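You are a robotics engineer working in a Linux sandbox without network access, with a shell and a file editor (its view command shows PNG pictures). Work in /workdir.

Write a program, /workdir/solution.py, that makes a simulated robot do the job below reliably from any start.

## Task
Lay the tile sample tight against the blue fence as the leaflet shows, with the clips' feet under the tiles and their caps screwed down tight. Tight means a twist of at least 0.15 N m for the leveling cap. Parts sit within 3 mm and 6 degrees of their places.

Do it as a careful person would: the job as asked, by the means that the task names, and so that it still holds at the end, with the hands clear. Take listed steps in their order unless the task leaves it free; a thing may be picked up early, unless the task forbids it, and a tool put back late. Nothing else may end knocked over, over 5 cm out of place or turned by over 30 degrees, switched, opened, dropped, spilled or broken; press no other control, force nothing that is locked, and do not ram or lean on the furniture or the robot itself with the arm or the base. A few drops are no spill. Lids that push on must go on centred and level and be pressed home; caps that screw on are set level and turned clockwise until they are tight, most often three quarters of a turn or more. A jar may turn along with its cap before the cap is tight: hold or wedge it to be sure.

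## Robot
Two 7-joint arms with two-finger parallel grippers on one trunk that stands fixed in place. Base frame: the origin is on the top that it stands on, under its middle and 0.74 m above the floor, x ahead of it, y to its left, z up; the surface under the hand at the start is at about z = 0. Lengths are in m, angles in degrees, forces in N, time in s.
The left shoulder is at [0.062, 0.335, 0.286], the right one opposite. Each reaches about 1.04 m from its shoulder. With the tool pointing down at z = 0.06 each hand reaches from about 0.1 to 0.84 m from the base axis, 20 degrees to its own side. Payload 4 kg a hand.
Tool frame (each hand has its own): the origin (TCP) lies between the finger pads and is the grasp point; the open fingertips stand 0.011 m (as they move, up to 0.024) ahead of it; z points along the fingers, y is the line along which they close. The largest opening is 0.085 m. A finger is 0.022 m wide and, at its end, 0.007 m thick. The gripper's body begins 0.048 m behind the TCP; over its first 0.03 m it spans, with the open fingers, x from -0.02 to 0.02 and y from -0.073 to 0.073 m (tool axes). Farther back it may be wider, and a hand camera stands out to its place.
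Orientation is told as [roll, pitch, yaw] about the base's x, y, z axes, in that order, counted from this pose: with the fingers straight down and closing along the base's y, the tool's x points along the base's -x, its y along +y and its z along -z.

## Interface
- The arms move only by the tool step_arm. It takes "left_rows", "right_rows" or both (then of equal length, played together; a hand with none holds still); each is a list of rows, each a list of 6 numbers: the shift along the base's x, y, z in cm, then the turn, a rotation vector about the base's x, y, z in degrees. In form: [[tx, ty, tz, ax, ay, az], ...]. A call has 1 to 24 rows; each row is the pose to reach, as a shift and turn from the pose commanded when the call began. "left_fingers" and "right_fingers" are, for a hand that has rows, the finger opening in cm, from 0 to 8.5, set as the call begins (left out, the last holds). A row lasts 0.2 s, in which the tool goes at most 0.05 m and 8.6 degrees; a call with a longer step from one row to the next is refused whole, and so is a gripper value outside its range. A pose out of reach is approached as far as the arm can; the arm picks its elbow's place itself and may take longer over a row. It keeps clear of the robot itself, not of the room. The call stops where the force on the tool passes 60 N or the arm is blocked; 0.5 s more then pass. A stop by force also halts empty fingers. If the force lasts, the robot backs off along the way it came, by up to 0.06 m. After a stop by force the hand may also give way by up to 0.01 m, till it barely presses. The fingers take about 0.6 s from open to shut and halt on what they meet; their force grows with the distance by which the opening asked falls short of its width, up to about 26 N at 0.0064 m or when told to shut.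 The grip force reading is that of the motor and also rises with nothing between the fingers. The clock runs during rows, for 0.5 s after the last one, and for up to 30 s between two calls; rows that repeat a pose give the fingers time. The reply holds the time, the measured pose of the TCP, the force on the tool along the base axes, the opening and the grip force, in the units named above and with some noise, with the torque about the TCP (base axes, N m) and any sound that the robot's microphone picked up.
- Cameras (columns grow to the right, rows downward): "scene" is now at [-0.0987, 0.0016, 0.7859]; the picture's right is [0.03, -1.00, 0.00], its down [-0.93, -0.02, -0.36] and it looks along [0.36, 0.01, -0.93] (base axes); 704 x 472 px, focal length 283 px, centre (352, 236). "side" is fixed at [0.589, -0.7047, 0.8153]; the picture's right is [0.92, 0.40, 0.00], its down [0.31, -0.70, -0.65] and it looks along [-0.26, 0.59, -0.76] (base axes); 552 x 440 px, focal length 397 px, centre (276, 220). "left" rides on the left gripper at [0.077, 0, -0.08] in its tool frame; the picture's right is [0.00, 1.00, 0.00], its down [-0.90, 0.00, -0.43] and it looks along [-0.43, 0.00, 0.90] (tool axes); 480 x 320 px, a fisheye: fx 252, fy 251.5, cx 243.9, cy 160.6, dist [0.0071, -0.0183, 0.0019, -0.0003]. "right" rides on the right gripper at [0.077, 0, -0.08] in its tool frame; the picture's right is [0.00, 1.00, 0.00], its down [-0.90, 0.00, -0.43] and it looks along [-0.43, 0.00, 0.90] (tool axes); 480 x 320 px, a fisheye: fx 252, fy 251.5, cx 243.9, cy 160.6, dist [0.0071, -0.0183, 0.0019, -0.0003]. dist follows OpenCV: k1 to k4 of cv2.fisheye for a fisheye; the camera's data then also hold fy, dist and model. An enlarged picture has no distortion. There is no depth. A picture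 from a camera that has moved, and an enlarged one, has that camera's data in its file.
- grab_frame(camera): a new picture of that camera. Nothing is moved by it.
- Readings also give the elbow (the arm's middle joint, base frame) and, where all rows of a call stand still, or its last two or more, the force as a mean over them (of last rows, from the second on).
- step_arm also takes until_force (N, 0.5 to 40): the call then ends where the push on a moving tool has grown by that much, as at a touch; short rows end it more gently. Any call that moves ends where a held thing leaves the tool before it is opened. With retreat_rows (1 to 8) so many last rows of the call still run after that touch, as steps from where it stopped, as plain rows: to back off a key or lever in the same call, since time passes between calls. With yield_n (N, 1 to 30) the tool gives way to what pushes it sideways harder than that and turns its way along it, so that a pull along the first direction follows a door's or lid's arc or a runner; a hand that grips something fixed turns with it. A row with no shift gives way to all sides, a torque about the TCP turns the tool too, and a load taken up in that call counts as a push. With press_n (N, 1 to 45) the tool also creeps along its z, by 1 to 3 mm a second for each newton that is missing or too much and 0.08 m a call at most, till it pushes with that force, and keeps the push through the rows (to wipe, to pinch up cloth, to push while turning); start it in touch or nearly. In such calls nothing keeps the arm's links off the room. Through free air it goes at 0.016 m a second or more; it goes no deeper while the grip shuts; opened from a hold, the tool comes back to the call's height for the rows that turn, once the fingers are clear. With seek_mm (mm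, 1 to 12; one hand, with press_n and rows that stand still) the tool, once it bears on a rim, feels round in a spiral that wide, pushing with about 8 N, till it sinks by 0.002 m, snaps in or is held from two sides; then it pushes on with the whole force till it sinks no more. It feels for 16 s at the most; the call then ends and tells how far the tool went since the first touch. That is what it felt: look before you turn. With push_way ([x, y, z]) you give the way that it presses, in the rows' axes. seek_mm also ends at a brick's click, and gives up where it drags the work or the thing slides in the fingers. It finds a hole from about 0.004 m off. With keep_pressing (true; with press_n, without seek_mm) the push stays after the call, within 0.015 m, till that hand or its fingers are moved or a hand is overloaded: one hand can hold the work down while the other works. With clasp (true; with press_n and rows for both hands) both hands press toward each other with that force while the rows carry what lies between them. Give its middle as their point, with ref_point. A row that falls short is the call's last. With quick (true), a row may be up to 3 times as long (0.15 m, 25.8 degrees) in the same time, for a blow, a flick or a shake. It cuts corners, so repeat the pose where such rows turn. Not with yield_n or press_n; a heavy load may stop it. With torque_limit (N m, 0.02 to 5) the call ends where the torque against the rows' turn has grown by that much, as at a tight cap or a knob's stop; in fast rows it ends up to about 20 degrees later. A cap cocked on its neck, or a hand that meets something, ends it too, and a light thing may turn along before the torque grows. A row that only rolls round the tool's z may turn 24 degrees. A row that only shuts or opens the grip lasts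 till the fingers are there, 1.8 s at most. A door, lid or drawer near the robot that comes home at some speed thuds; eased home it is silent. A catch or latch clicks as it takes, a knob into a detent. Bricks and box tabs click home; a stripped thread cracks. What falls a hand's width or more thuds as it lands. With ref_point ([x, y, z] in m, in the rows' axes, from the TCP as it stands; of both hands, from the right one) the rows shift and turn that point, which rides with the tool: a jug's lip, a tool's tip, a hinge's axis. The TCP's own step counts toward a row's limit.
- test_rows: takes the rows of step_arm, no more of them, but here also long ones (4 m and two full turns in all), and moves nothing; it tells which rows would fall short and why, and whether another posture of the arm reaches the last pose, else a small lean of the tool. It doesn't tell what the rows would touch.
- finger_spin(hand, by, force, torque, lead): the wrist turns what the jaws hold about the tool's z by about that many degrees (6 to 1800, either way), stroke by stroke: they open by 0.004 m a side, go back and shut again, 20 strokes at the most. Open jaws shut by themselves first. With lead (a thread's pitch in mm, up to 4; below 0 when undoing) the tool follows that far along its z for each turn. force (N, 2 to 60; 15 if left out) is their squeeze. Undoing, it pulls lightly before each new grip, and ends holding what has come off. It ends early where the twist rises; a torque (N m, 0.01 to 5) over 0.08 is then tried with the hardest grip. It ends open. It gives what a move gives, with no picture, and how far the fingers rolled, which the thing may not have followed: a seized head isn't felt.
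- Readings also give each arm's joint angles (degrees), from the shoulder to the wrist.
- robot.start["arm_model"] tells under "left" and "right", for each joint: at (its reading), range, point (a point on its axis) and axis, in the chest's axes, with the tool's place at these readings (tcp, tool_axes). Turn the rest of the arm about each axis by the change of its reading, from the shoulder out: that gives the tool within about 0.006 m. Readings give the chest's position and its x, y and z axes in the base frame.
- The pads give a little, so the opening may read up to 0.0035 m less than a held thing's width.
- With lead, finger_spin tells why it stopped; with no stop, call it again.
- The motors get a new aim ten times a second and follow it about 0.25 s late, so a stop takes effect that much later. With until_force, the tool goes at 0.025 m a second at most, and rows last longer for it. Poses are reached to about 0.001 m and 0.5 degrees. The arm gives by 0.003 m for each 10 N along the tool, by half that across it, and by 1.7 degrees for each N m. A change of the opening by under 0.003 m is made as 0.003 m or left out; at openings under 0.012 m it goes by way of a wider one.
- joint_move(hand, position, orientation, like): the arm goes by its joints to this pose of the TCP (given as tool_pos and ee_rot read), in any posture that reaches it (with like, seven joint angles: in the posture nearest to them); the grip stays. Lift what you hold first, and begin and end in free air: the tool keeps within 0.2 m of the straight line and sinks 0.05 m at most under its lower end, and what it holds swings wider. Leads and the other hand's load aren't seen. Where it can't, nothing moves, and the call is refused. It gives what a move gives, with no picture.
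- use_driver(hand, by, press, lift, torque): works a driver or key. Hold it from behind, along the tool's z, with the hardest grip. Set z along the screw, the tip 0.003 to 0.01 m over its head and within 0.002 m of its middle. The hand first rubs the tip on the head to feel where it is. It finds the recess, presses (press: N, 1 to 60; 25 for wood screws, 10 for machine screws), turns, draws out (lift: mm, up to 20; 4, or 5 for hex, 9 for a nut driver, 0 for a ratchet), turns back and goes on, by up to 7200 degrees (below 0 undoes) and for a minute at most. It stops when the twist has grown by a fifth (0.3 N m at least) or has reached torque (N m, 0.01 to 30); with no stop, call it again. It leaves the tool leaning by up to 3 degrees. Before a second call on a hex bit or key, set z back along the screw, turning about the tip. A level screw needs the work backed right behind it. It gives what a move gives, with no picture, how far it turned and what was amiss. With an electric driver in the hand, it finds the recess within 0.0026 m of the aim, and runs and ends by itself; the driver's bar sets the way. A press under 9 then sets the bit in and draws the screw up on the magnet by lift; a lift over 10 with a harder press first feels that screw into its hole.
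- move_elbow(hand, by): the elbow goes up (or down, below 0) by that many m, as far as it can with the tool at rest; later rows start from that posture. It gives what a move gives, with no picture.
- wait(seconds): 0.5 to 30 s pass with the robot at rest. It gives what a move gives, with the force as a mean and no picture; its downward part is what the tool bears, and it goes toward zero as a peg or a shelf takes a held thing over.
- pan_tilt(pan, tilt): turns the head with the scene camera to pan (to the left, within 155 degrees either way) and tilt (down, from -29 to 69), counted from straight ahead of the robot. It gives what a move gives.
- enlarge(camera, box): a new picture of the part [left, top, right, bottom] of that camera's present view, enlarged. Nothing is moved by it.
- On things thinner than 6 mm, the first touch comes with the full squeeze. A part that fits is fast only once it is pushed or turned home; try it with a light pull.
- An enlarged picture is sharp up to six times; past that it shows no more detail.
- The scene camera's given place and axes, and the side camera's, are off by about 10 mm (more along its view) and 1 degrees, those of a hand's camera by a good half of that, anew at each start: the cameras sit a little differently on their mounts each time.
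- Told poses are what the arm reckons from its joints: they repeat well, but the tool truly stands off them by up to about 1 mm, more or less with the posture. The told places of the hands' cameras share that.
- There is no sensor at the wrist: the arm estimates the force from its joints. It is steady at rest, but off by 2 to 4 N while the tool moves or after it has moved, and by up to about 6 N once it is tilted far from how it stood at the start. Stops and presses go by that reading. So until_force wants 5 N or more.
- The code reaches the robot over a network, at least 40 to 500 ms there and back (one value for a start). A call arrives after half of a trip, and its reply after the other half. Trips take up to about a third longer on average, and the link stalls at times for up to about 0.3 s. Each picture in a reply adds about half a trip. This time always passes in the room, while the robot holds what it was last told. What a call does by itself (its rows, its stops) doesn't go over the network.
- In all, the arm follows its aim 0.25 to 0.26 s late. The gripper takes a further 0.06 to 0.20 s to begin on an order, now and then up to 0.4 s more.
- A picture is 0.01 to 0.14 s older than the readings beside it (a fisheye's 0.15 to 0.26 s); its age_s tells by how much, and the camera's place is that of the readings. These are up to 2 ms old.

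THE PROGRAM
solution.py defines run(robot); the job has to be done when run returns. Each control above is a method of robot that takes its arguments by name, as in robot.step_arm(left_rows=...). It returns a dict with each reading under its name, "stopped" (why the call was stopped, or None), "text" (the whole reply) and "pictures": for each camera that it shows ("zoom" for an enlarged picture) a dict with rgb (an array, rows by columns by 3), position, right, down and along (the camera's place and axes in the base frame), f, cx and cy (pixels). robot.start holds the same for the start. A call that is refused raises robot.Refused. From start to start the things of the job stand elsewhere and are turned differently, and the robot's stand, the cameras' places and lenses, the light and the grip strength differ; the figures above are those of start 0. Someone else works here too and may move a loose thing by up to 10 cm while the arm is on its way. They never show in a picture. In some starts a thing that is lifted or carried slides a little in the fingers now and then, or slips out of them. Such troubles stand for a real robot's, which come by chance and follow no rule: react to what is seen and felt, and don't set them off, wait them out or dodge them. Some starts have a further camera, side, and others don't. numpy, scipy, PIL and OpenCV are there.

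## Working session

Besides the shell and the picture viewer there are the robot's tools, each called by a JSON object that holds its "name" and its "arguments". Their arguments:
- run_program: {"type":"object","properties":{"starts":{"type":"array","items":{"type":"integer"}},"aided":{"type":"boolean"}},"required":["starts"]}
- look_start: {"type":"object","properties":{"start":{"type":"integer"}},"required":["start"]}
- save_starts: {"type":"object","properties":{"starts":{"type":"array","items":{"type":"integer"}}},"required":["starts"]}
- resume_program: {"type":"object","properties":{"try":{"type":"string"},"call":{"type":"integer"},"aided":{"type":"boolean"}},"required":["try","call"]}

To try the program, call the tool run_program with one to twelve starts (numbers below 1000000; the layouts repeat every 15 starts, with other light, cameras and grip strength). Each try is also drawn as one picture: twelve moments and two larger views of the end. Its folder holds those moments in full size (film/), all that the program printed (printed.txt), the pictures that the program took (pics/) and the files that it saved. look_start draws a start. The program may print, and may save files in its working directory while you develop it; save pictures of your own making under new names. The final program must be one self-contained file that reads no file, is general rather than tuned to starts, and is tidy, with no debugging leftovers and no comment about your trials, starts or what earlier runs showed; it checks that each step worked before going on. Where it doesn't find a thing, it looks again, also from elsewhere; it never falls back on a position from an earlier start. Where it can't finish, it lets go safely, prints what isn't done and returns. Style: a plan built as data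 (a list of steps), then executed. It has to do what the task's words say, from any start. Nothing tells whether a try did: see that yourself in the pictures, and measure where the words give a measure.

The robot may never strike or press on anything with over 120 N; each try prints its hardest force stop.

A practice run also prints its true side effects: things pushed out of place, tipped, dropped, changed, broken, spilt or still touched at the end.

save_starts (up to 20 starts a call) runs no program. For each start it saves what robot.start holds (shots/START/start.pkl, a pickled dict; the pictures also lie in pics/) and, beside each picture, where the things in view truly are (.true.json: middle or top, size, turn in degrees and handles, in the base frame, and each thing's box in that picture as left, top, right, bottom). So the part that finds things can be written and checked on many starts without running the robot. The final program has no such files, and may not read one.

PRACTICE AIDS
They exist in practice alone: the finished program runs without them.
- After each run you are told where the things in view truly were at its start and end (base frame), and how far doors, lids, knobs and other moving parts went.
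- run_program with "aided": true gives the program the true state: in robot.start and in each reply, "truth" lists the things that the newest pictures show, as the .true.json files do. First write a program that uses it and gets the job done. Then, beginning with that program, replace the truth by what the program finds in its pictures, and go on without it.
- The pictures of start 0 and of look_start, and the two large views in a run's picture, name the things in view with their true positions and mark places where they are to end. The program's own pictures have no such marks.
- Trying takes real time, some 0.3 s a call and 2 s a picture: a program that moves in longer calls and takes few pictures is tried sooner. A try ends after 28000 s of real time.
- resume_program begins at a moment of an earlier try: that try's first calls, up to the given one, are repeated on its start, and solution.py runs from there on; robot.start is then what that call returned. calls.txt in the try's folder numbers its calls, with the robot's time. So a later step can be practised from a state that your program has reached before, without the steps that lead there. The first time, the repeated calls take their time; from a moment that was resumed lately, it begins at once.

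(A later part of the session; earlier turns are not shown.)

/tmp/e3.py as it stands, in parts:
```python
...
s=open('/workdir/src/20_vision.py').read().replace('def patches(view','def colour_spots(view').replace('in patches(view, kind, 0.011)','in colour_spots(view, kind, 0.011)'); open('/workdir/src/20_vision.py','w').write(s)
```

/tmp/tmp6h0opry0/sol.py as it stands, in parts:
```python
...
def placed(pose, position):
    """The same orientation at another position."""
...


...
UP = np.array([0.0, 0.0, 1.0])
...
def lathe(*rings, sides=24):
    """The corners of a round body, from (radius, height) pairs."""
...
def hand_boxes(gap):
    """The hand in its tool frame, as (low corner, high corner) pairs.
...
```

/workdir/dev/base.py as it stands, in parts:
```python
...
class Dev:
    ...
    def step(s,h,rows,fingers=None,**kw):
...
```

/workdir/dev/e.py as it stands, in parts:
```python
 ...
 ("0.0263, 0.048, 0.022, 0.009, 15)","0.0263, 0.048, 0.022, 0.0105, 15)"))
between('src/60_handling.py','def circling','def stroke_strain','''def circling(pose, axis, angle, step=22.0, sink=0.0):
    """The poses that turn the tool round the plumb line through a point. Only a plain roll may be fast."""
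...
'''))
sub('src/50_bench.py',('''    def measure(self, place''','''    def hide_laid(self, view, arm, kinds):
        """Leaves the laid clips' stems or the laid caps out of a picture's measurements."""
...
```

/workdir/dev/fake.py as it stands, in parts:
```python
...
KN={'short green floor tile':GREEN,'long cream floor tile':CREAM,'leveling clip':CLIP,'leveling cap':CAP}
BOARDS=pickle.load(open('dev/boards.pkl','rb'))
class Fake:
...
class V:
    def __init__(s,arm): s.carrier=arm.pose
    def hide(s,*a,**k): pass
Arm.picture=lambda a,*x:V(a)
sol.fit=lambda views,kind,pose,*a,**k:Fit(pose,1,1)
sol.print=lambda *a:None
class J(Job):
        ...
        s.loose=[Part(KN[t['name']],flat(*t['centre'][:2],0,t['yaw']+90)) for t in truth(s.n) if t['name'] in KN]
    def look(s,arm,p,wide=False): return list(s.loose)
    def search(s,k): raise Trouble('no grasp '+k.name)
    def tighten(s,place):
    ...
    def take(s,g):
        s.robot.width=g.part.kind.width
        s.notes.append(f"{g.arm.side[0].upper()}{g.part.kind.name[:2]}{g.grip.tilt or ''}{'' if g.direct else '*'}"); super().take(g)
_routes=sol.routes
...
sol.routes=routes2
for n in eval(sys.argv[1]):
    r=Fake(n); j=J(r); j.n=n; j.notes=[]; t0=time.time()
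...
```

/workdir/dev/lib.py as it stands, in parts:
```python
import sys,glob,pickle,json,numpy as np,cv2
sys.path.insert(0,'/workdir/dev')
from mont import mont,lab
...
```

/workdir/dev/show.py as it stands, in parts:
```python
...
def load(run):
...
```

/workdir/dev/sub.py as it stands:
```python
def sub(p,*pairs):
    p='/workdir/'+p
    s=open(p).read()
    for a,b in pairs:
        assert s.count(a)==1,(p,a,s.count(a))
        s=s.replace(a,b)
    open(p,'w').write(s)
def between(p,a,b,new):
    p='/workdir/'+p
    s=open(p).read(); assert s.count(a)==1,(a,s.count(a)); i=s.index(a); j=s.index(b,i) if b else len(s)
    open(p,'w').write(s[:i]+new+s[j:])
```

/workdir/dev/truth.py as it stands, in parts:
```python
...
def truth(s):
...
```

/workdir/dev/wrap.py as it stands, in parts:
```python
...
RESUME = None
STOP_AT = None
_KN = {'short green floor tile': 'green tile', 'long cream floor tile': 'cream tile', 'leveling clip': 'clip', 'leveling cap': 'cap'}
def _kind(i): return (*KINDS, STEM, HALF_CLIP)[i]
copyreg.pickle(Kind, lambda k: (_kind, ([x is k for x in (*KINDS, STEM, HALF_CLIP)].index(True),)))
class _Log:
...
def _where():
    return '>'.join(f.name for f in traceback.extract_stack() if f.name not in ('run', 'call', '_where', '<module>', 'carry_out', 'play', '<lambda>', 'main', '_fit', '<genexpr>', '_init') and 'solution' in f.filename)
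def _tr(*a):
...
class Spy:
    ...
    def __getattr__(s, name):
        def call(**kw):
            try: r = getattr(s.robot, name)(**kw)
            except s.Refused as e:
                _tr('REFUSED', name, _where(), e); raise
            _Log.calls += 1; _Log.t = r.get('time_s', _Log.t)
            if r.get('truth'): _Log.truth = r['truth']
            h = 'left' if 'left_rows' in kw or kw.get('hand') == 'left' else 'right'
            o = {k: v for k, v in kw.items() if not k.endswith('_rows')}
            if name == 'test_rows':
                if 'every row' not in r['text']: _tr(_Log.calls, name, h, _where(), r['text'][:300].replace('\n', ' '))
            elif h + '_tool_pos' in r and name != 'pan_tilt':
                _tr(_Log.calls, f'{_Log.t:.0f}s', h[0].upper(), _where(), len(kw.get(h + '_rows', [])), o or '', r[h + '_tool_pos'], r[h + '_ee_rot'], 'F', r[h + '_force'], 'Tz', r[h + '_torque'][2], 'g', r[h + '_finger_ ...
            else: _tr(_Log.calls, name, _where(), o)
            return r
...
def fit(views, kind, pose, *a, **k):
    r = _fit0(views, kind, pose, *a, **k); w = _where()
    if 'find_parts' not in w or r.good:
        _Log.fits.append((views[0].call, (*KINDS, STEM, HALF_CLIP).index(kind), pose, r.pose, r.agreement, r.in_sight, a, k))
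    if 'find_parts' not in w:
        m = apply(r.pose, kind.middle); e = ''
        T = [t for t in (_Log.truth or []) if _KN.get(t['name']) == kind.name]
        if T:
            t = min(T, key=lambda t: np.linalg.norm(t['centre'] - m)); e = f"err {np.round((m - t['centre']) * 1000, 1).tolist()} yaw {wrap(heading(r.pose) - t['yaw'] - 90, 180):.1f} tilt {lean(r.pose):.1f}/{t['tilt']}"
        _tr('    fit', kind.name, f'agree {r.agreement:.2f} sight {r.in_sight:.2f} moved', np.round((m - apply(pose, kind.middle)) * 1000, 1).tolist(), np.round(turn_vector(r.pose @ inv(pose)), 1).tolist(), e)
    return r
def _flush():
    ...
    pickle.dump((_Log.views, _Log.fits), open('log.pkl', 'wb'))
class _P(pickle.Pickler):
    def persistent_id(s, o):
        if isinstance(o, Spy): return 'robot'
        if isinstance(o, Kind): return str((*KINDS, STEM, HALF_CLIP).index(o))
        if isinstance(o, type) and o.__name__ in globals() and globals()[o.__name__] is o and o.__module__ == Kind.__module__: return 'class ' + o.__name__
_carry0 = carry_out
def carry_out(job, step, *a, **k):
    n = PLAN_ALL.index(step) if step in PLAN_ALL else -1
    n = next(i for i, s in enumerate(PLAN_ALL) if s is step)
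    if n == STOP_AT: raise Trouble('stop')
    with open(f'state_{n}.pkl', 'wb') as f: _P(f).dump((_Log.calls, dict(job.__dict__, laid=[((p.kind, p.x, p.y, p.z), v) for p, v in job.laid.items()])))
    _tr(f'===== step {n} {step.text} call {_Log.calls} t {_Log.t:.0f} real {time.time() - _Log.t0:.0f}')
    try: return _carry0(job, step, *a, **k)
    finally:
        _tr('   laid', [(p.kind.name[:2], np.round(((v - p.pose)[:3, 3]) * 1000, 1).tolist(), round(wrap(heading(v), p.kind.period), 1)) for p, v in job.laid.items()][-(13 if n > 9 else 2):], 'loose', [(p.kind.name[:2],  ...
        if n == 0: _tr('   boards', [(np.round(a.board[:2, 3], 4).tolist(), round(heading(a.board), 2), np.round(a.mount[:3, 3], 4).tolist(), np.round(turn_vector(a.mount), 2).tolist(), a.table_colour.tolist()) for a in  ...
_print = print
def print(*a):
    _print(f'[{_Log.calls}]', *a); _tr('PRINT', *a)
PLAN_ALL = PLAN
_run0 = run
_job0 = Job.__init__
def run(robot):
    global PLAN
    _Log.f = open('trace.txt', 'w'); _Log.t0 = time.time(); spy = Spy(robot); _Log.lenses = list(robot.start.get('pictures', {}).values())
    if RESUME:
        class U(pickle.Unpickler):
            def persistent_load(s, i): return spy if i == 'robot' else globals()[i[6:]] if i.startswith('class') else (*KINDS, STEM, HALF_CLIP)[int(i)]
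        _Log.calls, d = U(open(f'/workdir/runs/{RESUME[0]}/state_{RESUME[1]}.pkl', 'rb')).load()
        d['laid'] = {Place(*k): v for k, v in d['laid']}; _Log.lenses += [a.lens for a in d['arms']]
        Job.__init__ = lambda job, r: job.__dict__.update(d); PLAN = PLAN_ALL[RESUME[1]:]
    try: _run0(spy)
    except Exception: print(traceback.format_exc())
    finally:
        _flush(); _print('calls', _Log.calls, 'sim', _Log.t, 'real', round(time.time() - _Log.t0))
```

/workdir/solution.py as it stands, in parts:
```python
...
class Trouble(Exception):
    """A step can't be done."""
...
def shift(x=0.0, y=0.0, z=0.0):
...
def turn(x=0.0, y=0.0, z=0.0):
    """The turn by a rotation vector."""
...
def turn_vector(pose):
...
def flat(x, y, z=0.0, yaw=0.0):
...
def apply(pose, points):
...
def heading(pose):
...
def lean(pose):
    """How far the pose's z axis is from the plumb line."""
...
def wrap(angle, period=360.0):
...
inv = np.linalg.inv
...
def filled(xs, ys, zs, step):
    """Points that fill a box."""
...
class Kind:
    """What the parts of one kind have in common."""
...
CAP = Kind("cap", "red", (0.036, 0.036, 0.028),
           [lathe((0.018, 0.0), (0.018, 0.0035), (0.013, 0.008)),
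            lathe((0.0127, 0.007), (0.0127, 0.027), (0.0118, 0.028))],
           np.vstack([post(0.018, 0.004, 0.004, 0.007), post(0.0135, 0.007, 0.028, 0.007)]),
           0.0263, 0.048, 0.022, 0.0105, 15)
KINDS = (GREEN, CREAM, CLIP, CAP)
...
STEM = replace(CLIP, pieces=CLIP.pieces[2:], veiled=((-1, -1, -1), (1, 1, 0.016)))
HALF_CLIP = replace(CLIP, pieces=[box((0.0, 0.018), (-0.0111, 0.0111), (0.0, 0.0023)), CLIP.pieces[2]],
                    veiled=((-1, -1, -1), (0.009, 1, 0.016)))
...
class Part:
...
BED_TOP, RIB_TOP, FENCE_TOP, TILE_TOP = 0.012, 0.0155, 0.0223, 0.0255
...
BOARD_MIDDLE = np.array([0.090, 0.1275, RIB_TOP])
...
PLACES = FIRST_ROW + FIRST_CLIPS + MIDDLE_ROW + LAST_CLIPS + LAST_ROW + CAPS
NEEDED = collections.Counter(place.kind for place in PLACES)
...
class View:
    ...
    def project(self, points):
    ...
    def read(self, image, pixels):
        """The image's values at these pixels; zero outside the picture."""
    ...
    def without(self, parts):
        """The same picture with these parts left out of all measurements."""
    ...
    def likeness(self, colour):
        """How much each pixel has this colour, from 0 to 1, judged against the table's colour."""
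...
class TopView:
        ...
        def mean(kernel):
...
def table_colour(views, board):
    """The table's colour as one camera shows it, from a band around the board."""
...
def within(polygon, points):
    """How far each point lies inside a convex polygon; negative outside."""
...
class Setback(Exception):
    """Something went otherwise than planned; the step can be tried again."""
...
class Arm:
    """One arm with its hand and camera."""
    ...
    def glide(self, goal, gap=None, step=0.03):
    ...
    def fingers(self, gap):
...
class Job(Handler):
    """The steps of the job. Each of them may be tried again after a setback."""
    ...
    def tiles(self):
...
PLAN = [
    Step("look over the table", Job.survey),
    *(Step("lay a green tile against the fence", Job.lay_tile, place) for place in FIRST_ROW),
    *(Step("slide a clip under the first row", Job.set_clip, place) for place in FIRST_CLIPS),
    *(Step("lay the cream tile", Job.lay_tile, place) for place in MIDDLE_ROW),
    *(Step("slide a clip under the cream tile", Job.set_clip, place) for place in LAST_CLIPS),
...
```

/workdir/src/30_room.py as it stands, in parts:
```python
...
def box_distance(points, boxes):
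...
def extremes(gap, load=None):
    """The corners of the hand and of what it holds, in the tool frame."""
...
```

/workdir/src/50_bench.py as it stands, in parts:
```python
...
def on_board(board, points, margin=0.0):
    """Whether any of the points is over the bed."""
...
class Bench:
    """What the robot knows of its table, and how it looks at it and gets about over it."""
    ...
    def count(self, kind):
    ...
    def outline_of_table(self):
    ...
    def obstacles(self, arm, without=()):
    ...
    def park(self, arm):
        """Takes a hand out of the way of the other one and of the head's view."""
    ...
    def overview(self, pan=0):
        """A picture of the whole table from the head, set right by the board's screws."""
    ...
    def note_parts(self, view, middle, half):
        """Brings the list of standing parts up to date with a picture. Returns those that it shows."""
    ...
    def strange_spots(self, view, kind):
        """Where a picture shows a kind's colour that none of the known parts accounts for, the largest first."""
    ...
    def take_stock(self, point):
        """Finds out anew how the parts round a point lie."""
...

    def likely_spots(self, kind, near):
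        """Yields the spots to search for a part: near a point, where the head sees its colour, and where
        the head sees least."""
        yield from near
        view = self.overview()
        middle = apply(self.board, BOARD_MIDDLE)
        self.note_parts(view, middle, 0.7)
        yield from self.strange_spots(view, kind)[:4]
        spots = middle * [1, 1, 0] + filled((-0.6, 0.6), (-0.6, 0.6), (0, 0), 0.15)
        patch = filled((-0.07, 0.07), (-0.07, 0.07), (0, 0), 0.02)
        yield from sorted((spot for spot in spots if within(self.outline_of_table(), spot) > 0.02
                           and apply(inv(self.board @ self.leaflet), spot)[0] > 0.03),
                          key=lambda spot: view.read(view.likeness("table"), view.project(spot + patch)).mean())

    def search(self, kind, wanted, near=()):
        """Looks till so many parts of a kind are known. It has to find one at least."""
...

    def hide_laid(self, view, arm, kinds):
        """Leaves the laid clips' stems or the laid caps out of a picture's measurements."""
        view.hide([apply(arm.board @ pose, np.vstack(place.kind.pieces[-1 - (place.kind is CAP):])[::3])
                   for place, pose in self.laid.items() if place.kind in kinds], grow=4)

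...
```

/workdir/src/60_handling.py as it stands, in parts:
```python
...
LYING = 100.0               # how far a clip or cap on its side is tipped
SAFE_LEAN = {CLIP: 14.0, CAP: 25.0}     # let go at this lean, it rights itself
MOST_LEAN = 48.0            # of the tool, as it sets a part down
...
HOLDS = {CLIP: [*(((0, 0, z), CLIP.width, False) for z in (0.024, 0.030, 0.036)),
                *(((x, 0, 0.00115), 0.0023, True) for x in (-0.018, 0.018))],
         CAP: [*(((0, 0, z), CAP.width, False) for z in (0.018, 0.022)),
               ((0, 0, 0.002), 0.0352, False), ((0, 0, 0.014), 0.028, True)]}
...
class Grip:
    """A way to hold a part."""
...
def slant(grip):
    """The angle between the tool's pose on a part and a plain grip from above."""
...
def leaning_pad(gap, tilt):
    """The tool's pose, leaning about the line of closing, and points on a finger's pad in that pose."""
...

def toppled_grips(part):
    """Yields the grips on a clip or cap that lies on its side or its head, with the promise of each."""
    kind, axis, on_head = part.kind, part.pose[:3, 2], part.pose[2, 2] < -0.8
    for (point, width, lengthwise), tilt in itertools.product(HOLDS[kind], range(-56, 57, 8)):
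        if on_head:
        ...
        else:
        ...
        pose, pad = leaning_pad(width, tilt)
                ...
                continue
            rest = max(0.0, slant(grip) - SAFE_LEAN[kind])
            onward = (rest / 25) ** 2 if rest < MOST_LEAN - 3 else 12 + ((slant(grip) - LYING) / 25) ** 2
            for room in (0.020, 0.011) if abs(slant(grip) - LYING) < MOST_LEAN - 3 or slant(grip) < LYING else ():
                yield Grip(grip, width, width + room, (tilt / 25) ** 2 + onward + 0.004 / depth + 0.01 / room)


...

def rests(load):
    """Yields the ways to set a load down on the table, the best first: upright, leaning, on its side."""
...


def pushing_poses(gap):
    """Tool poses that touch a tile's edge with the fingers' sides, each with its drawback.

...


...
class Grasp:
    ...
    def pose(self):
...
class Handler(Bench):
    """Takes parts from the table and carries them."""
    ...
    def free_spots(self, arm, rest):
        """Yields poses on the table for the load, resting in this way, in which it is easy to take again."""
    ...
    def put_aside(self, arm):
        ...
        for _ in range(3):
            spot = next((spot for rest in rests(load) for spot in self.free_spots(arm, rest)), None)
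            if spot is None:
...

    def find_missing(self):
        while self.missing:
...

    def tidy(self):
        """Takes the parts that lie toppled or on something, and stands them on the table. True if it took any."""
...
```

```bash
cd /workdir && cat > /tmp/e5.py <<'EOF'
import sys; sys.path.insert(0,'/workdir/dev')
from sub import *
between('src/50_bench.py','    def likely_spots(','    def hide_laid(','''    def search(self, kind, wanted):
        """Looks till so many parts of a kind are known: from the head, then with the hands where the
        head sees that colour and where it sees least."""
        view = self.overview()
        middle = apply(self.board, BOARD_MIDDLE)
        self.note_parts(view, middle, 0.7)
        patch = filled((-0.07, 0.07), (-0.07, 0.07), (0, 0), 0.02)
        spots = [spot for spot in middle * [1, 1, 0] + filled((-0.6, 0.6), (-0.6, 0.6), (0, 0), 0.15)
                 if within(self.outline_of_table(), spot) > 0.02 and apply(inv(self.board @ self.leaflet), spot)[0] > 0]
        spots.sort(key=lambda spot: view.read(view.likeness("table"), view.project(spot + patch)).mean())
        for spot in self.strange_spots(view, kind)[:4] + spots:
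            if self.count(kind) < wanted:
                with contextlib.suppress(Setback):
                    self.take_stock(spot)
        if self.count(kind) < wanted:
            raise Trouble(f"no {kind.name} is to be found where a hand can take it")

    def find_missing(self):
        while self.missing:
            part = self.missing[-1]
            with contextlib.suppress(Setback):
                self.take_stock(part.middle * [1, 1, 0])
            if self.count(part.kind) < NEEDED[part.kind]:
                self.search(part.kind, NEEDED[part.kind])
            self.missing.pop()

''')
between('src/60_handling.py','    def find_missing(','    def tidy(','')
between('dev/wrap.py','class _P(pickle',None,'''class _P(pickle.Pickler):
    def persistent_id(s, o):
        if isinstance(o, Spy): return 'robot'
        if isinstance(o, Kind): return str((*KINDS, STEM, HALF_CLIP).index(o))
        if isinstance(o, Step): return 'step ' + str(PLAN.index(o))
        if isinstance(o, Place): return 'place ' + str(PLACES.index(o))
        if isinstance(o, type) and o.__name__ in globals() and globals()[o.__name__] is o and o.__module__ == Kind.__module__: return 'class ' + o.__name__
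def _save(job, text, upset):
    with open(f'state_{_Log.calls}.pkl', 'wb') as f: _P(f).dump((_Log.calls, upset, job.__dict__))
    _tr(f'===== {text} call {_Log.calls} t {_Log.t:.0f} real {time.time() - _Log.t0:.0f}')
def _show(p): return (p.kind.name[:2], np.round(p.middle, 3).tolist(), *([] if p.stands else [round(np.degrees(np.arccos(p.pose[2, 2])))]))
_carry0 = carry_out
def carry_out(job, step):
    n = PLAN.index(step)
    if _Log.upset: _Log.upset = False; raise Setback('resumed')
    if n == STOP_AT: raise SystemExit
    _save(job, f'step {n} {step.text}', False)
    try: return _carry0(job, step)
    finally:
        _tr('   laid', [(p.kind.name[:2], np.round(((v - p.pose)[:3, 3]) * 1000, 1).tolist(), round(float(wrap(heading(v), p.kind.period)), 1)) for p, v in job.laid.items()][-(13 if n > 9 else 2):], 'loose', [_show(p) for p in job.loose])
        if n == 0: _tr('   boards', [(np.round(a.board[:2, 3], 4).tolist(), round(heading(a.board), 2), np.round(a.mount[:3, 3], 4).tolist(), np.round(turn_vector(a.mount), 2).tolist(), a.table_colour.tolist()) for a in job.arms if a.board is not None])
_rec0 = Job.recover
def _recover(job):
    _save(job, 'recover', True); _rec0(job)
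Job.recover = _recover
_ex0 = Bench.examine
def _examine(job, kind, point):
    before, laid = list(job.loose), set(job.laid); _ex0(job, kind, point)
    T = [t for t in (_Log.truth or []) if _KN.get(t['name']) == kind.name]
    t = min(T, key=lambda t: np.linalg.norm(t['centre'] - point), default=None)
    _tr('EXAMINED', _Log.calls, kind.name, np.round(point, 3).tolist(), [_show(p) for p in job.loose if p not in before], [('laid', PLACES.index(p)) for p in job.laid if p not in laid], 'truth', t and (t['centre'], t['tilt']))
Bench.examine = _examine
_take0 = Handler.take
def _take(job, g):
    _tr('TAKE', _Log.calls, g.arm.side, _show(g.part), f'lean {lean(g.pose):.0f} slant {slant(g.grip.pose):.0f} width {g.grip.width} opening {g.grip.opening:.3f} direct {g.direct}'); _take0(job, g)
Handler.take = _take
_follow0 = Arm.follow
def _follow(arm, path, gap=None):
    w = _where(); R = _Log.rng
    if INJECT and arm.load and w.endswith('travel>_follow') and 'put_aside' not in w and _Log.drops[arm.load.kind.name] < INJECT.get(arm.load.kind.name, 0) and R.random() < .6:
        _Log.drops[arm.load.kind.name] += 1
        k = len(path) - 1 - int(len(path) * R.random() ** 2 * .9); tile = arm.load.kind.is_tile
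        _follow0(arm, path[:k + 1]); load, arm.load = arm.load, None
        arm.glide(shift(*R.normal(0, .01, 2), .005) @ arm.pose @ turn(*R.normal(0, 2 if tile else 12, 2), 0))
        _tr('INJECT', _Log.calls, load.kind.name, k, len(path)); arm.fingers(arm.gap + .012); arm.load = load; arm.fingers(0)
    _follow0(arm, path, gap)
Arm.follow = _follow
_print = print
def print(*a):
    _print(f'[{_Log.calls}]', *a); _tr('PRINT', _Log.calls, *a)
_run0 = run
def run(robot):
    _Log.f = open('trace.txt', 'w'); _Log.t0 = time.time(); spy = Spy(robot); _Log.lenses = list(robot.start.get('pictures', {}).values())
    _Log.upset = False; _Log.drops = collections.Counter(); _Log.rng = np.random.default_rng(int(abs(robot.start['left_tool_pos'][0]) * 1e4))
    if RESUME:
        class U(pickle.Unpickler):
            def persistent_load(s, i):
                k, _, v = i.partition(' ')
                return spy if i == 'robot' else globals()[v] if k == 'class' else PLAN[int(v)] if k == 'step' else PLACES[int(v)] if k == 'place' else (*KINDS, STEM, HALF_CLIP)[int(i)]
        _Log.calls, _Log.upset, d = U(open(f'/workdir/runs/{RESUME[0]}/state_{RESUME[1]}.pkl', 'rb')).load()
        _Log.lenses += [a.lens for a in d['arms']]
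        Job.__init__ = lambda job, r: job.__dict__.update(d)
    try: _run0(spy)
    except SystemExit: pass
    except Exception: print(traceback.format_exc())
    finally:
        _flush(); _print('calls', _Log.calls, 'sim', _Log.t, 'real', round(time.time() - _Log.t0))
''')
sub('dev/wrap.py',("STOP_AT = None\n","STOP_AT = None\nINJECT = None\n"),
("'_fit', '<genexpr>', '_init')","'_fit', '<genexpr>', '_init', 'work', '_recover', '_examine', '_take')"),
("    if 'find_parts' not in w:\n","    if 'find_parts' not in w and 'locate' not in w:\n"),
("    if 'find_parts' not in w or r.good:\n","    if ('find_parts' not in w or r.good) and 'checked' not in w:\n"),
("_tr(_Log.calls, f'{_Log.t:.0f}s', h[0].upper(), _where(),","_tr(_Log.calls, f'{_Log.t:.0f}s', h[0].upper(), _where().replace('>_follow', ''),"))
EOF
python3 /tmp/e5.py
cat > build.sh <<'EOF'
#!/bin/bash
# build.sh final | [INJECT="{'cap':2}"] build.sh [resume_run|- call|- [stop_step]]
cd /workdir
cat src/*.py > solution.py
if [ "$1" != final ]; then
  cat dev/wrap.py >> solution.py
  if [ -n "$1" ] && [ "$1" != - ]; then sed -i "s/^RESUME = None/RESUME = ('$1', $2)/" solution.py; grep "^===== .* call $2 " runs/$1/trace.txt; fi
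  if [ -n "$3" ]; then sed -i "s/^STOP_AT = None/STOP_AT = $3/" solution.py; fi
  if [ -n "$INJECT" ]; then sed -i "s/^INJECT = None/INJECT = $INJECT/" solution.py; fi
fi
python3 -c "import ast;ast.parse(open('solution.py').read())"
EOF
cat > /tmp/e6.py <<'EOF'
import sys; sys.path.insert(0,'/workdir/dev')
from sub import *
sub('dev/fake.py',
("    def hide(s,*a,**k): pass\n","    def hide(s,*a,**k): pass\n    def without(s,*a): return s\n"),
("def look(s,arm,p,wide=False)","def look(s,arm,p)"),("def search(s,k): raise","def search(s,k,n): raise"),
("s.robot.width=g.part.kind.width","s.robot.width=g.grip.width"),
("{g.grip.tilt or ''}","{round(slant(g.grip.pose)) or ''}"),
("for n in eval(sys.argv[1]):","for n in eval(sys.argv[1]) if __name__=='__main__' else []:"))
EOF
python3 /tmp/e6.py
cat > dev/fake2.py <<'EOF'
# random toppled parts, offline: can they be stood up?
from fake import *
import collections
rng=np.random.default_rng(int(sys.argv[2]) if len(sys.argv)>2 else 0)
class J2(J):
    def find_missing(s):
        for p in s.missing:
            s.notes.append('rest%.0f'%np.degrees(np.arccos(p.pose[2,2])))
            s.loose.append(Part(p.kind,flat(*p.middle[:2],0,heading(p.pose))) if p.pose[2,2]>.8 else p)
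        s.missing=[]
    def take(s,g):
        s.notes.append(f'lean{lean(g.pose):.0f}w{g.grip.width*1000:.0f}'); super().take(g)
stat=collections.Counter()
for i in range(int(sys.argv[1])):
    n=rng.integers(15); r=Fake(n); j=J2(r); j.n=n; j.notes=[]; j.board,j.table,j.leaflet=BOARDS[n]
    for a in j.arms: j.park(a); a.board=j.board
    allp=[Part(KN[t['name']],flat(*t['centre'][:2],0,t['yaw']+90)) for t in truth(n) if t['name'] in KN]
    k=rng.choice([2,3,5,6,9,10,11,12]); place=PLACES[k]; kind=place.kind
    for p in PLACES[:k]:
        j.laid[p]=p.pose; allp.remove(next(q for q in allp if q.kind is p.kind))
    own=next(q for q in allp if q.kind is kind); allp.remove(own); j.loose=allp
    R=turn(z=rng.uniform(0,360))@turn(x=rng.choice([100,100,180] if kind is CAP else [98]))
    for _ in range(1000):
        u=rng.random(); xy=own.middle*(1-u)+u*apply(j.board,place.pose[:3,3])+rng.normal(0,.03,3); b=apply(inv(j.board),xy)
        z=0 if not on_board(j.board,xy) else TILE_TOP if 0<b[1]<.25 and 0<b[0]<max(t.x for t in j.tiles())+.025 else RIB_TOP
        part=Part(kind,shift(*xy[:2],z-apply(R,kind.hull)[:,2].min())@R)
        ob=j.obstacles(j.arms[0]); c=apply(part.pose,kind.hull)
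        if ob.tree.query(c[c[:,2]>z+.004])[0].min()>.0045 and (z or not on_board(j.board,c)): break
    j.loose.append(part); t0=time.time(); r.t=0
    try: j.tidy(); res='ok' if all(p.stands for p in j.loose) else 'STUCK'
    except (Trouble,Setback) as e: res=repr(e)
    stat[res]+=1
    print(i,n,k,kind.name,'board',(b[:2]*1000).round(),z,'yaw',round(np.degrees(np.arctan2(*(inv(j.board)@part.pose)[1::-1,2]))),'tilt',round(np.degrees(np.arccos(R[2,2]))),res,' '.join(j.notes),'cpu',round(time.time()-t0),flush=True)
print(stat)
EOF
(python3 dev/fake2.py 25 0 > /tmp/f0.txt 2>&1 & python3 dev/fake.py "[0,1,3,10]" > /tmp/f1.txt 2>&1; wait); cat /tmp/f0.txt /tmp/f1.txt | cut -c1-220
```

```text
0 12 10 cap board [ 58. 377.] 0 yaw -173 tilt 100 Setback("a part doesn't come to stand") lean40w35 Rca60* rest100 lean40w35 Rca60* rest100 lean40w35 Rca60* rest100 lean40w35 Rca60* rest100 lean40w35 Rca60* rest100 lean4
/workdir/dev/fake2.py:33: RuntimeWarning: invalid value encountered in arccos
  print(i,n,k,kind.name,'board',(b[:2]*1000).round(),z,'yaw',round(np.degrees(np.arctan2(*(inv(j.board)@part.pose)[1::-1,2]))),'tilt',round(np.degrees(np.arccos(R[2,2]))),res,' '.join(j.notes),'cpu',round(time.time()-t0)
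   impossible row ['follow'] right [   5.    4.    0.   99.   -0.   77. -179.]
Traceback (most recent call last):
  File "/workdir/dev/fake2.py", line 33, in <module>
    print(i,n,k,kind.name,'board',(b[:2]*1000).round(),z,'yaw',round(np.degrees(np.arctan2(*(inv(j.board)@part.pose)[1::-1,2]))),'tilt',round(np.degrees(np.arccos(R[2,2]))),res,' '.join(j.notes),'cpu',round(time.time()-t
                                                                                                                                        ~~~~~^^^^^^^^^^^^^^^^^^^^^^^^^^^^^^^
ValueError: cannot convert float NaN to integer
   impossible row ['park', 'withdraw', 'rise', 'glide', 'follow'] right [ 11.   2.   0.  99.  -0.  80. 169.]
0 0 Rgr Rgr Rcl Rcl Lcr Lcl Lcl Lgr Lgr24 Rca Rca Rca Lca | sim 719 calls 381 jm 1 cpu 18
1 0 Lgr Lgr12 Lcl Lcl Lcr [lpush12,0.032] Lcl12 Lcl44* Lcl Lgr12 Lgr34* Lgr Lca Lca Rca Rca | sim 750 calls 407 jm 0 cpu 19
3 0 Rgr Rgr12 [rpush12,0.024] Rcl Rcl12 Lcr Rcl12 Rcl24 Rgr12 Rgr* Lgr [lpush12,0.044] [lpush12,0.013] Rca Rca Rca Rca* Lca | sim 784 calls 417 jm 0 cpu 17
10 0 Lgr Lgr Lcl Lcl Lcr Rcl Rcl24 Lgr Lgr [lpush12,0.045] Lca Lca Lca Lca24* Lca | sim 734 calls 394 jm 0 cpu 20
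```

```bash
cd /workdir && cat > /tmp/e7.py <<'EOF'
import sys; sys.path.insert(0,'/workdir/dev')
from sub import *
between('src/60_handling.py','def rests(load)','def pushing_poses','')
sub('src/60_handling.py',
("def toppled_grips(part):",'''def rests(kind, grip, gap):
    """Yields the poses in which a grip lets a part be set on the table: upright, leaning, on its side."""
    about, hand = np.cross(-grip[:3, 2], UP), apply(grip, extremes(gap))
    for angle in [0.0] if kind.is_tile else [0.0, SAFE_LEAN[kind] / 2, SAFE_LEAN[kind], LYING]:
        pose = turn(*about / max(np.linalg.norm(about), 1e-9) * angle)
        pose[2, 3] = -apply(pose, kind.hull)[:, 2].min()
        if kind.is_tile or abs(slant(grip) - angle) < MOST_LEAN and apply(pose, hand)[:, 2].min() > -0.001:
            yield pose


def toppled_grips(part):'''),
('''    """Yields the grips on a clip or cap that lies on its side or its head, with the promise of each."""''',
'''    """Yields the grips on a clip or cap that lies on its side or its head. Those that can right it are best."""'''),
("""            rest = max(0.0, slant(grip) - SAFE_LEAN[kind])
            onward = (rest / 25) ** 2 if rest < MOST_LEAN - 3 else 12 + ((slant(grip) - LYING) / 25) ** 2
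            for room in (0.020, 0.011) if abs(slant(grip) - LYING) < MOST_LEAN - 3 or slant(grip) < LYING else ():
""","""            onward = min(((lean(rest @ grip) / 25) ** 2 + lean(rest) / 6 for rest in rests(kind, grip, width + 0.02)),
                         default=np.inf)
            for room in (0.020, 0.011):
"""),
("for rest in rests(load) for spot in self.free_spots(arm, rest)), None)","for rest in rests(load.kind, load.grip, arm.gap)\n                         for spot in self.free_spots(arm, rest)), None)"))
sub('dev/fake2.py',("round(np.degrees(np.arccos(R[2,2])))","round(np.degrees(np.arccos(np.clip(R[2,2],-1,1))))"))
sub('dev/wrap.py',("np.arccos(p.pose[2, 2])","np.arccos(np.clip(p.pose[2, 2], -1, 1))"))
EOF
python3 /tmp/e7.py; (python3 dev/fake2.py 25 0 > /tmp/f0.txt 2>&1 & python3 dev/fake2.py 25 1 > /tmp/f1.txt 2>&1; wait); cat /tmp/f0.txt /tmp/f1.txt | grep -v impossible | cut -c1-200
```

```text
0 12 10 cap board [ 58. 377.] 0 yaw -173 tilt 100 Setback("a part doesn't come to stand") lean32w35 Rca68* rest100 lean32w35 Rca68* rest100 lean32w35 Rca68* rest100 lean32w35 Rca68* rest100 lean32w35 
1 0 12 cap board [ -6. 575.] 0 yaw -74 tilt 180 ok lean40w35 Rca140* rest100 lean40w26 Rca60* rest12 cpu 3
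2 0 9 cap board [ 92. 405.] 0 yaw -162 tilt 100 ok lean32w35 Rca68* rest100 lean40w26 Rca60* rest12 cpu 2
3 6 5 clip board [113.  93.] 0.0155 yaw -87 tilt 98 Trouble('there is no free spot for the clip') lean8w2 Lcl90* cpu 30
4 9 11 cap board [ 10. 441.] 0 yaw -130 tilt 180 Setback("a part doesn't come to stand") lean40w35 Rca140* rest100 lean32w35 Rca68* rest100 lean32w35 Rca68* rest100 lean32w35 Rca68* rest100 lean32w35 
5 6 6 clip board [115. 228.] 0.0155 yaw 95 tilt 98 ok lean48w10 Lcl50* rest7 cpu 1
6 3 3 clip board [ 52. 243.] 0.0155 yaw -46 tilt 98 ok lean40w10 Lcl58* rest14 cpu 1
7 12 6 clip board [176. 302.] 0 yaw 17 tilt 98 ok lean48w10 Lcl50* rest7 cpu 1
8 14 2 clip board [193. 203.] 0.0155 yaw -61 tilt 98 ok lean11w2 Rcl90* rest100 lean40w10 Rcl60* rest14 cpu 3
9 0 5 clip board [ 60. 219.] 0.0255 yaw 128 tilt 98 ok lean48w10 Rcl50* rest7 cpu 1
10 9 12 cap board [ 24. 414.] 0 yaw -104 tilt 180 Setback("a part doesn't come to stand") lean40w35 Rca140* rest100 lean32w35 Rca68* rest100 lean32w35 Rca68* rest100 lean32w35 Rca68* rest100 lean32w35
11 11 5 clip board [83. 57.] 0.0255 yaw -14 tilt 98 ok lean48w10 Rcl50* rest7 cpu 1
12 11 10 cap board [ 49. 223.] 0.0255 yaw 95 tilt 180 ok lean40w35 Rca140* rest100 lean40w26 Rca60* rest12 cpu 3
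13 7 12 cap board [ 98. 275.] 0.0155 yaw 50 tilt 100 ok lean40w26 Lca60* rest12 cpu 1
14 12 12 cap board [ 34. 390.] 0 yaw -76 tilt 100 ok lean40w26 Rca60* rest12 cpu 1
15 2 9 cap board [-67. 584.] 0 yaw 145 tilt 180 ok lean40w35 Rca140* rest100 lean32w35 Rca68* rest100 lean40w26 Rca60* rest12 cpu 5
16 10 5 clip board [260. 283.] 0 yaw 78 tilt 98 Trouble('there is no free spot for the clip') lean0w10 Rcl98* cpu 15
17 0 3 clip board [145. 306.] 0 yaw -177 tilt 98 ok lean40w10 Rcl58* rest14 cpu 1
18 8 11 cap board [113. 106.] 0.0255 yaw -70 tilt 100 ok lean32w35 Rca68* rest100 lean32w35 Rca68* rest100 lean32w35 Rca68* rest100 lean40w26 Rca60* rest12 cpu 4
19 7 11 cap board [ 53. 400.] 0 yaw -44 tilt 180 ok lean40w35 Rca140* rest100 lean40w26 Rca60* rest12 cpu 2
20 14 9 cap board [ 55. 130.] 0.0255 yaw -120 tilt 180 ok lean40w35 Lca140* rest100 lean32w35 Lca68* rest100 lean40w26 Lca60* rest12 cpu 3
21 3 10 cap board [ 51. 241.] 0.0255 yaw -171 tilt 180 Setback("a part doesn't come to stand") lean40w35 Rca140* rest100 lean32w35 Rca68* rest100 lean32w35 Rca68* rest100 lean32w35 Rca68* rest100 lean
22 10 6 clip board [113. 270.] 0.0155 yaw -70 tilt 98 Trouble('there is no free spot for the clip') lean8w2 Rcl90* cpu 12
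23 5 12 cap board [-54. 344.] 0 yaw 41 tilt 100 ok lean40w26 Lca60* rest12 cpu 1
24 4 10 cap board [ 74. 259.] 0.0155 yaw 75 tilt 100 ok lean0w26 Rca100* rest100 lean48w26 Rca52* rest12 cpu 2
Counter({'ok': 18, 'Setback("a part doesn\'t come to stand")': 4, "Trouble('there is no free spot for the clip')": 3})
0 7 9 cap board [124. 230.] 0.0255 yaw 72 tilt 100 ok lean40w26 Lca60* rest12 cpu 1
1 2 11 cap board [109. 127.] 0.0255 yaw -106 tilt 100 ok lean40w26 Lca60* rest12 cpu 1
2 5 6 clip board [ 70. 417.] 0 yaw 163 tilt 98 ok lean48w10 Rcl50* rest7 cpu 1
3 1 12 cap board [ 46. 283.] 0 yaw 76 tilt 100 ok lean40w26 Lca60* rest12 cpu 1
4 10 5 clip board [109.  68.] 0.0155 yaw -1 tilt 98 Trouble('there is no free spot for the clip') lean0w10 Lcl98* cpu 25
5 1 10 cap board [ 56. 355.] 0 yaw -105 tilt 100 ok lean40w26 Rca60* rest12 cpu 1
6 12 5 clip board [161. 275.] 0.0155 yaw 32 tilt 98 Trouble('there is no free spot for the clip') lean8w2 Lcl90* cpu 22
7 8 11 cap board [ 59. 102.] 0.0255 yaw -24 tilt 180 ok lean40w35 Lca140* rest100 lean32w35 Lca68* rest100 lean32w35 Lca68* rest100 lean40w26 Lca60* rest12 cpu 5
8 11 9 cap board [ 73. 221.] 0.0255 yaw 93 tilt 100 ok lean40w26 Lca60* rest12 cpu 1
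9 7 3 clip board [138. 213.] 0.0155 yaw -40 tilt 98 Trouble('there is no free spot for the clip') lean0w10 Rcl98* cpu 20
10 5 12 cap board [-102.  423.] 0 yaw -118 tilt 100 ok lean32w35 Rca68* rest100 lean40w26 Rca60* rest12 cpu 2
11 8 6 clip board [ 70. 365.] 0 yaw -32 tilt 98 ok lean40w10 Rcl58* rest14 cpu 1
12 13 5 clip board [ 66. 432.] 0 yaw 72 tilt 98 Trouble('there is no free spot for the clip') lean0w10 Lcl98* cpu 23
13 0 10 cap board [ 62. 313.] 0 yaw -127 tilt 100 ok lean32w35 Rca68* rest100 lean40w26 Rca60* rest12 cpu 2
14 5 10 cap board [ 12. 206.] 0.0255 yaw -133 tilt 100 ok lean32w26 Lca68* rest25 cpu 4
15 10 11 cap board [132. 196.] 0.0255 yaw -137 tilt 180 ok lean40w35 Lca140* rest100 lean40w26 Lca60* rest12 cpu 3
16 2 2 clip board [ 97. 458.] 0 yaw -152 tilt 98 ok lean40w10 Rcl58* rest14 cpu 1
17 2 12 cap board [ -0. 365.] 0 yaw 54 tilt 100 ok lean32w35 Lca68* rest100 lean48w26 Lca52* rest12 cpu 2
18 11 5 clip board [106. 460.] 0 yaw -88 tilt 98 ok lean48w10 Rcl50* rest7 cpu 1
19 1 10 cap board [ 80. 236.] 0.0255 yaw 135 tilt 180 ok lean40w35 Lca140* rest100 lean32w35 Lca68* rest100 lean40w26 Lca60* rest13 cpu 4
20 1 11 cap board [ 47. 227.] 0.0255 yaw -130 tilt 180 ok lean40w35 Lca140* rest100 lean32w35 Lca68* rest100 lean40w26 Lca60* rest12 cpu 4
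21 14 3 clip board [ 71. 526.] 0 yaw 69 tilt 98 Trouble('there is no free spot for the clip') lean8w10 Rcl106* cpu 18
22 5 11 cap board [ 33. 360.] 0 yaw -133 tilt 100 ok lean40w26 Rca60* rest12 cpu 1
23 8 12 cap board [-41. 295.] 0 yaw -167 tilt 100 ok lean32w35 Lca68* rest100 lean32w35 Lca68* rest100 lean40w26 Lca60* rest12 cpu 4
24 11 11 cap board [-48. 483.] 0 yaw 90 tilt 100 ok lean40w26 Rca60* rest12 cpu 1
Counter({'ok': 20, "Trouble('there is no free spot for the clip')": 5})
```

```bash
cd /workdir && cat > /tmp/e7.py <<'EOF'
import sys; sys.path.insert(0,'/workdir/dev')
from sub import *
between('src/60_handling.py','def rests(kind','def grips_on','''def rests(kind, grip, gap, spare=0.0):
    """Yields the poses in which a grip lets a part be set on the table: upright, leaning, on its side."""
    about, hand = np.cross(-grip[:3, 2], UP), apply(grip, extremes(gap))
    for angle in [0.0] if kind.is_tile else [0.0, SAFE_LEAN[kind] / 2, SAFE_LEAN[kind], LYING]:
        pose = turn(*about / max(np.linalg.norm(about), 1e-9) * angle)
        pose[2, 3] = -apply(pose, kind.hull)[:, 2].min()
        if kind.is_tile or lean(pose @ grip) < MOST_LEAN and apply(pose, hand)[:, 2].min() > spare - 0.001:
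            yield pose


def toppled_grips(part):
    """Yields the grips on a clip or cap that lies on its side or its head. Those that can right it are best."""
    kind, axis, on_head = part.kind, part.pose[:3, 2], part.pose[2, 2] < -0.8
    surface, ground = np.vstack([kind.hull, kind.cloud]), apply(part.pose, kind.hull)[:, 2].min()
    for (point, width, lengthwise), tilt in itertools.product(HOLDS[kind], range(-56, 57, 8)):
        if on_head:
            lines = [] if lengthwise else apply(placed(part.pose, 0), lathe((1.0, 0.0), sides=12))
        else:
            lines = np.outer([1, -1], axis if lengthwise else np.cross(UP, axis))
        hold, (pose, pad) = shift(*apply(part.pose, point)), leaning_pad(width, tilt)
        depths = {min(depth, hold[2, 3] - ground - 0.0015) for depth in (0.010, 0.0055, 0.003)}
        for closing, depth in itertools.product(lines, (d for d in depths if d > 0.002)):
            hold[:3, :3] = Rotation.align_vectors([closing, UP], [[0, 1, 0], UP], [1e6, 1])[0].as_matrix()
            z = -depth - pad[:, 2].min()
            grip = inv(part.pose) @ hold @ shift(-pad[abs(pad[:, 2] + z) < 0.001, 0].mean(), 0, z) @ pose
            points = apply(inv(grip), surface)
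            if box_distance(points[abs(points[:, 1]) > width / 2 + 0.0015], hand_boxes(width)).min(initial=1) < 0.002:
                continue
            onward = min(((lean(rest @ grip) / 25) ** 2 + lean(rest) / 6 for rest in rests(kind, grip, width, 0.002)),
                         default=np.inf)
            for room in (0.020, 0.011):
                yield Grip(grip, width, width + room, (tilt / 25) ** 2 + onward + 0.004 / depth + 0.01 / room)


''')
EOF
python3 /tmp/e7.py; (python3 dev/fake2.py 35 0 > /tmp/f0.txt 2>&1 & python3 dev/fake2.py 35 1 > /tmp/f1.txt 2>&1; wait); cat /tmp/f0.txt /tmp/f1.txt | grep -v impossible | grep -v " ok [^ ]* [^ ]* [^ ]* cpu" | cut -c1-200
```

```text
1 0 12 cap board [ -6. 575.] 0 yaw -74 tilt 180 ok lean40w35 Rca140* rest100 lean40w26 Rca60* rest12 cpu 3
3 6 5 clip board [113.  93.] 0.0155 yaw -87 tilt 98 ok lean8w2 Lcl90* rest100 lean48w10 Lcl52* rest7 cpu 3
4 9 11 cap board [ 10. 441.] 0 yaw -130 tilt 180 ok lean40w35 Rca140* rest100 lean32w26 Rca68* rest25 cpu 2
8 14 2 clip board [193. 203.] 0.0155 yaw -61 tilt 98 ok lean0w10 Rcl98* rest100 lean40w10 Rcl60* rest14 cpu 2
9 0 5 clip board [ 60. 219.] 0.0255 yaw 128 tilt 98 ok lean56w10 Rcl42* cpu 1
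10 9 12 cap board [ 24. 414.] 0 yaw -104 tilt 180 ok lean40w35 Rca140* rest100 lean32w26 Rca68* rest25 cpu 2
11 11 5 clip board [83. 57.] 0.0255 yaw -14 tilt 98 ok lean56w10 Rcl42* cpu 1
12 11 10 cap board [ 49. 223.] 0.0255 yaw 95 tilt 180 ok lean40w35 Rca140* rest100 lean40w26 Rca60* rest12 cpu 2
15 2 9 cap board [-67. 584.] 0 yaw 145 tilt 180 ok lean40w35 Rca140* rest100 lean32w26 Rca68* rest25 cpu 3
16 10 5 clip board [260. 283.] 0 yaw 78 tilt 98 ok lean0w10 Rcl98* rest100 lean48w10 Lcl52* rest7 cpu 5
18 8 11 cap board [113. 106.] 0.0255 yaw -70 tilt 100 ok lean8w35 Lca108* rest100 lean48w26 Lca52* rest12 cpu 2
19 7 11 cap board [ 53. 400.] 0 yaw -44 tilt 180 ok lean40w35 Rca140* rest100 lean40w26 Rca60* rest12 cpu 2
20 14 9 cap board [ 55. 130.] 0.0255 yaw -120 tilt 180 ok lean40w35 Lca140* rest100 lean32w26 Lca68* rest25 cpu 3
21 3 10 cap board [ 51. 241.] 0.0255 yaw -171 tilt 180 ok lean40w35 Rca140* rest100 lean32w26 Rca68* rest25 cpu 3
22 10 6 clip board [113. 270.] 0.0155 yaw -70 tilt 98 ok lean8w2 Rcl90* rest100 lean48w10 Rcl52* rest7 cpu 3
24 4 10 cap board [ 74. 259.] 0.0155 yaw 75 tilt 100 ok lean0w26 Rca100* rest100 lean48w26 Rca52* rest12 cpu 2
25 13 12 cap board [ 22. 240.] 0.0255 yaw -23 tilt 180 ok lean40w35 Lca140* rest100 lean40w26 Lca60* rest12 cpu 3
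26 4 2 clip board [122. 251.] 0.0155 yaw 83 tilt 98 ok lean8w10 Rcl106* rest100 lean48w10 Rcl52* rest7 cpu 2
27 7 9 cap board [32. 88.] 0.0255 yaw -155 tilt 180 ok lean40w35 Lca140* rest100 lean40w26 Lca60* rest12 cpu 3
29 8 12 cap board [-44. 405.] 0 yaw 6 tilt 180 ok lean40w35 Rca140* rest100 lean40w26 Rca60* rest12 cpu 3
Counter({'ok': 35})
4 10 5 clip board [109.  68.] 0.0155 yaw -1 tilt 98 ok lean0w10 Lcl98* rest100 lean48w10 Lcl52* rest7 cpu 3
6 12 5 clip board [161. 275.] 0.0155 yaw 32 tilt 98 ok lean8w2 Lcl90* rest100 lean40w10 Lcl60* rest14 cpu 4
7 8 11 cap board [ 59. 102.] 0.0255 yaw -24 tilt 180 ok lean40w35 Lca140* rest100 lean32w26 Lca68* rest25 cpu 4
9 7 3 clip board [138. 213.] 0.0155 yaw -40 tilt 98 ok lean0w10 Rcl98* rest100 lean40w10 Rcl60* rest14 cpu 3
10 5 12 cap board [-102.  423.] 0 yaw -118 tilt 100 ok lean0w35 Rca100* rest100 lean32w26 Rca68* rest25 cpu 3
12 13 5 clip board [ 66. 432.] 0 yaw 72 tilt 98 ok lean0w10 Lcl98* rest100 lean48w10 Lcl52* rest7 cpu 3
13 0 10 cap board [ 62. 313.] 0 yaw -127 tilt 100 ok lean8w35 Rca92* rest100 lean40w26 Rca60* rest12 cpu 3
15 10 11 cap board [132. 196.] 0.0255 yaw -137 tilt 180 ok lean40w35 Lca140* rest100 lean40w26 Lca60* rest12 cpu 3
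19 1 10 cap board [ 80. 236.] 0.0255 yaw 135 tilt 180 ok lean40w35 Lca140* rest100 lean32w26 Lca68* rest25 cpu 2
20 1 11 cap board [ 47. 227.] 0.0255 yaw -130 tilt 180 ok lean40w35 Lca140* rest100 lean32w26 Lca68* rest25 cpu 3
21 14 3 clip board [ 71. 526.] 0 yaw 69 tilt 98 ok lean8w10 Rcl106* rest100 lean48w10 Rcl52* rest7 cpu 2
23 8 12 cap board [-41. 295.] 0 yaw -167 tilt 100 ok lean0w26 Lca100* rest100 lean32w26 Lca68* rest25 cpu 2
25 10 10 cap board [ 68. 449.] 0 yaw -94 tilt 180 ok lean40w35 Rca140* rest100 lean40w26 Rca60* rest12 cpu 3
26 11 10 cap board [ 28. 247.] 0.0255 yaw -52 tilt 180 ok lean40w35 Rca140* rest100 lean40w26 Rca60* rest12 cpu 2
32 7 12 cap board [ 26. 331.] 0 yaw 1 tilt 180 ok lean40w35 Rca140* rest100 lean40w26 Rca60* rest12 cpu 2
33 5 10 cap board [-47. 269.] 0 yaw 64 tilt 100 ok lean10w28 Rca90* rest100 lean40w26 Rca60* rest12 cpu 2
34 14 2 clip board [105. 140.] 0.0155 yaw -43 tilt 98 ok lean8w10 Lcl106* rest100 lean40w10 Lcl60* rest14 cpu 3
Counter({'ok': 35})
```

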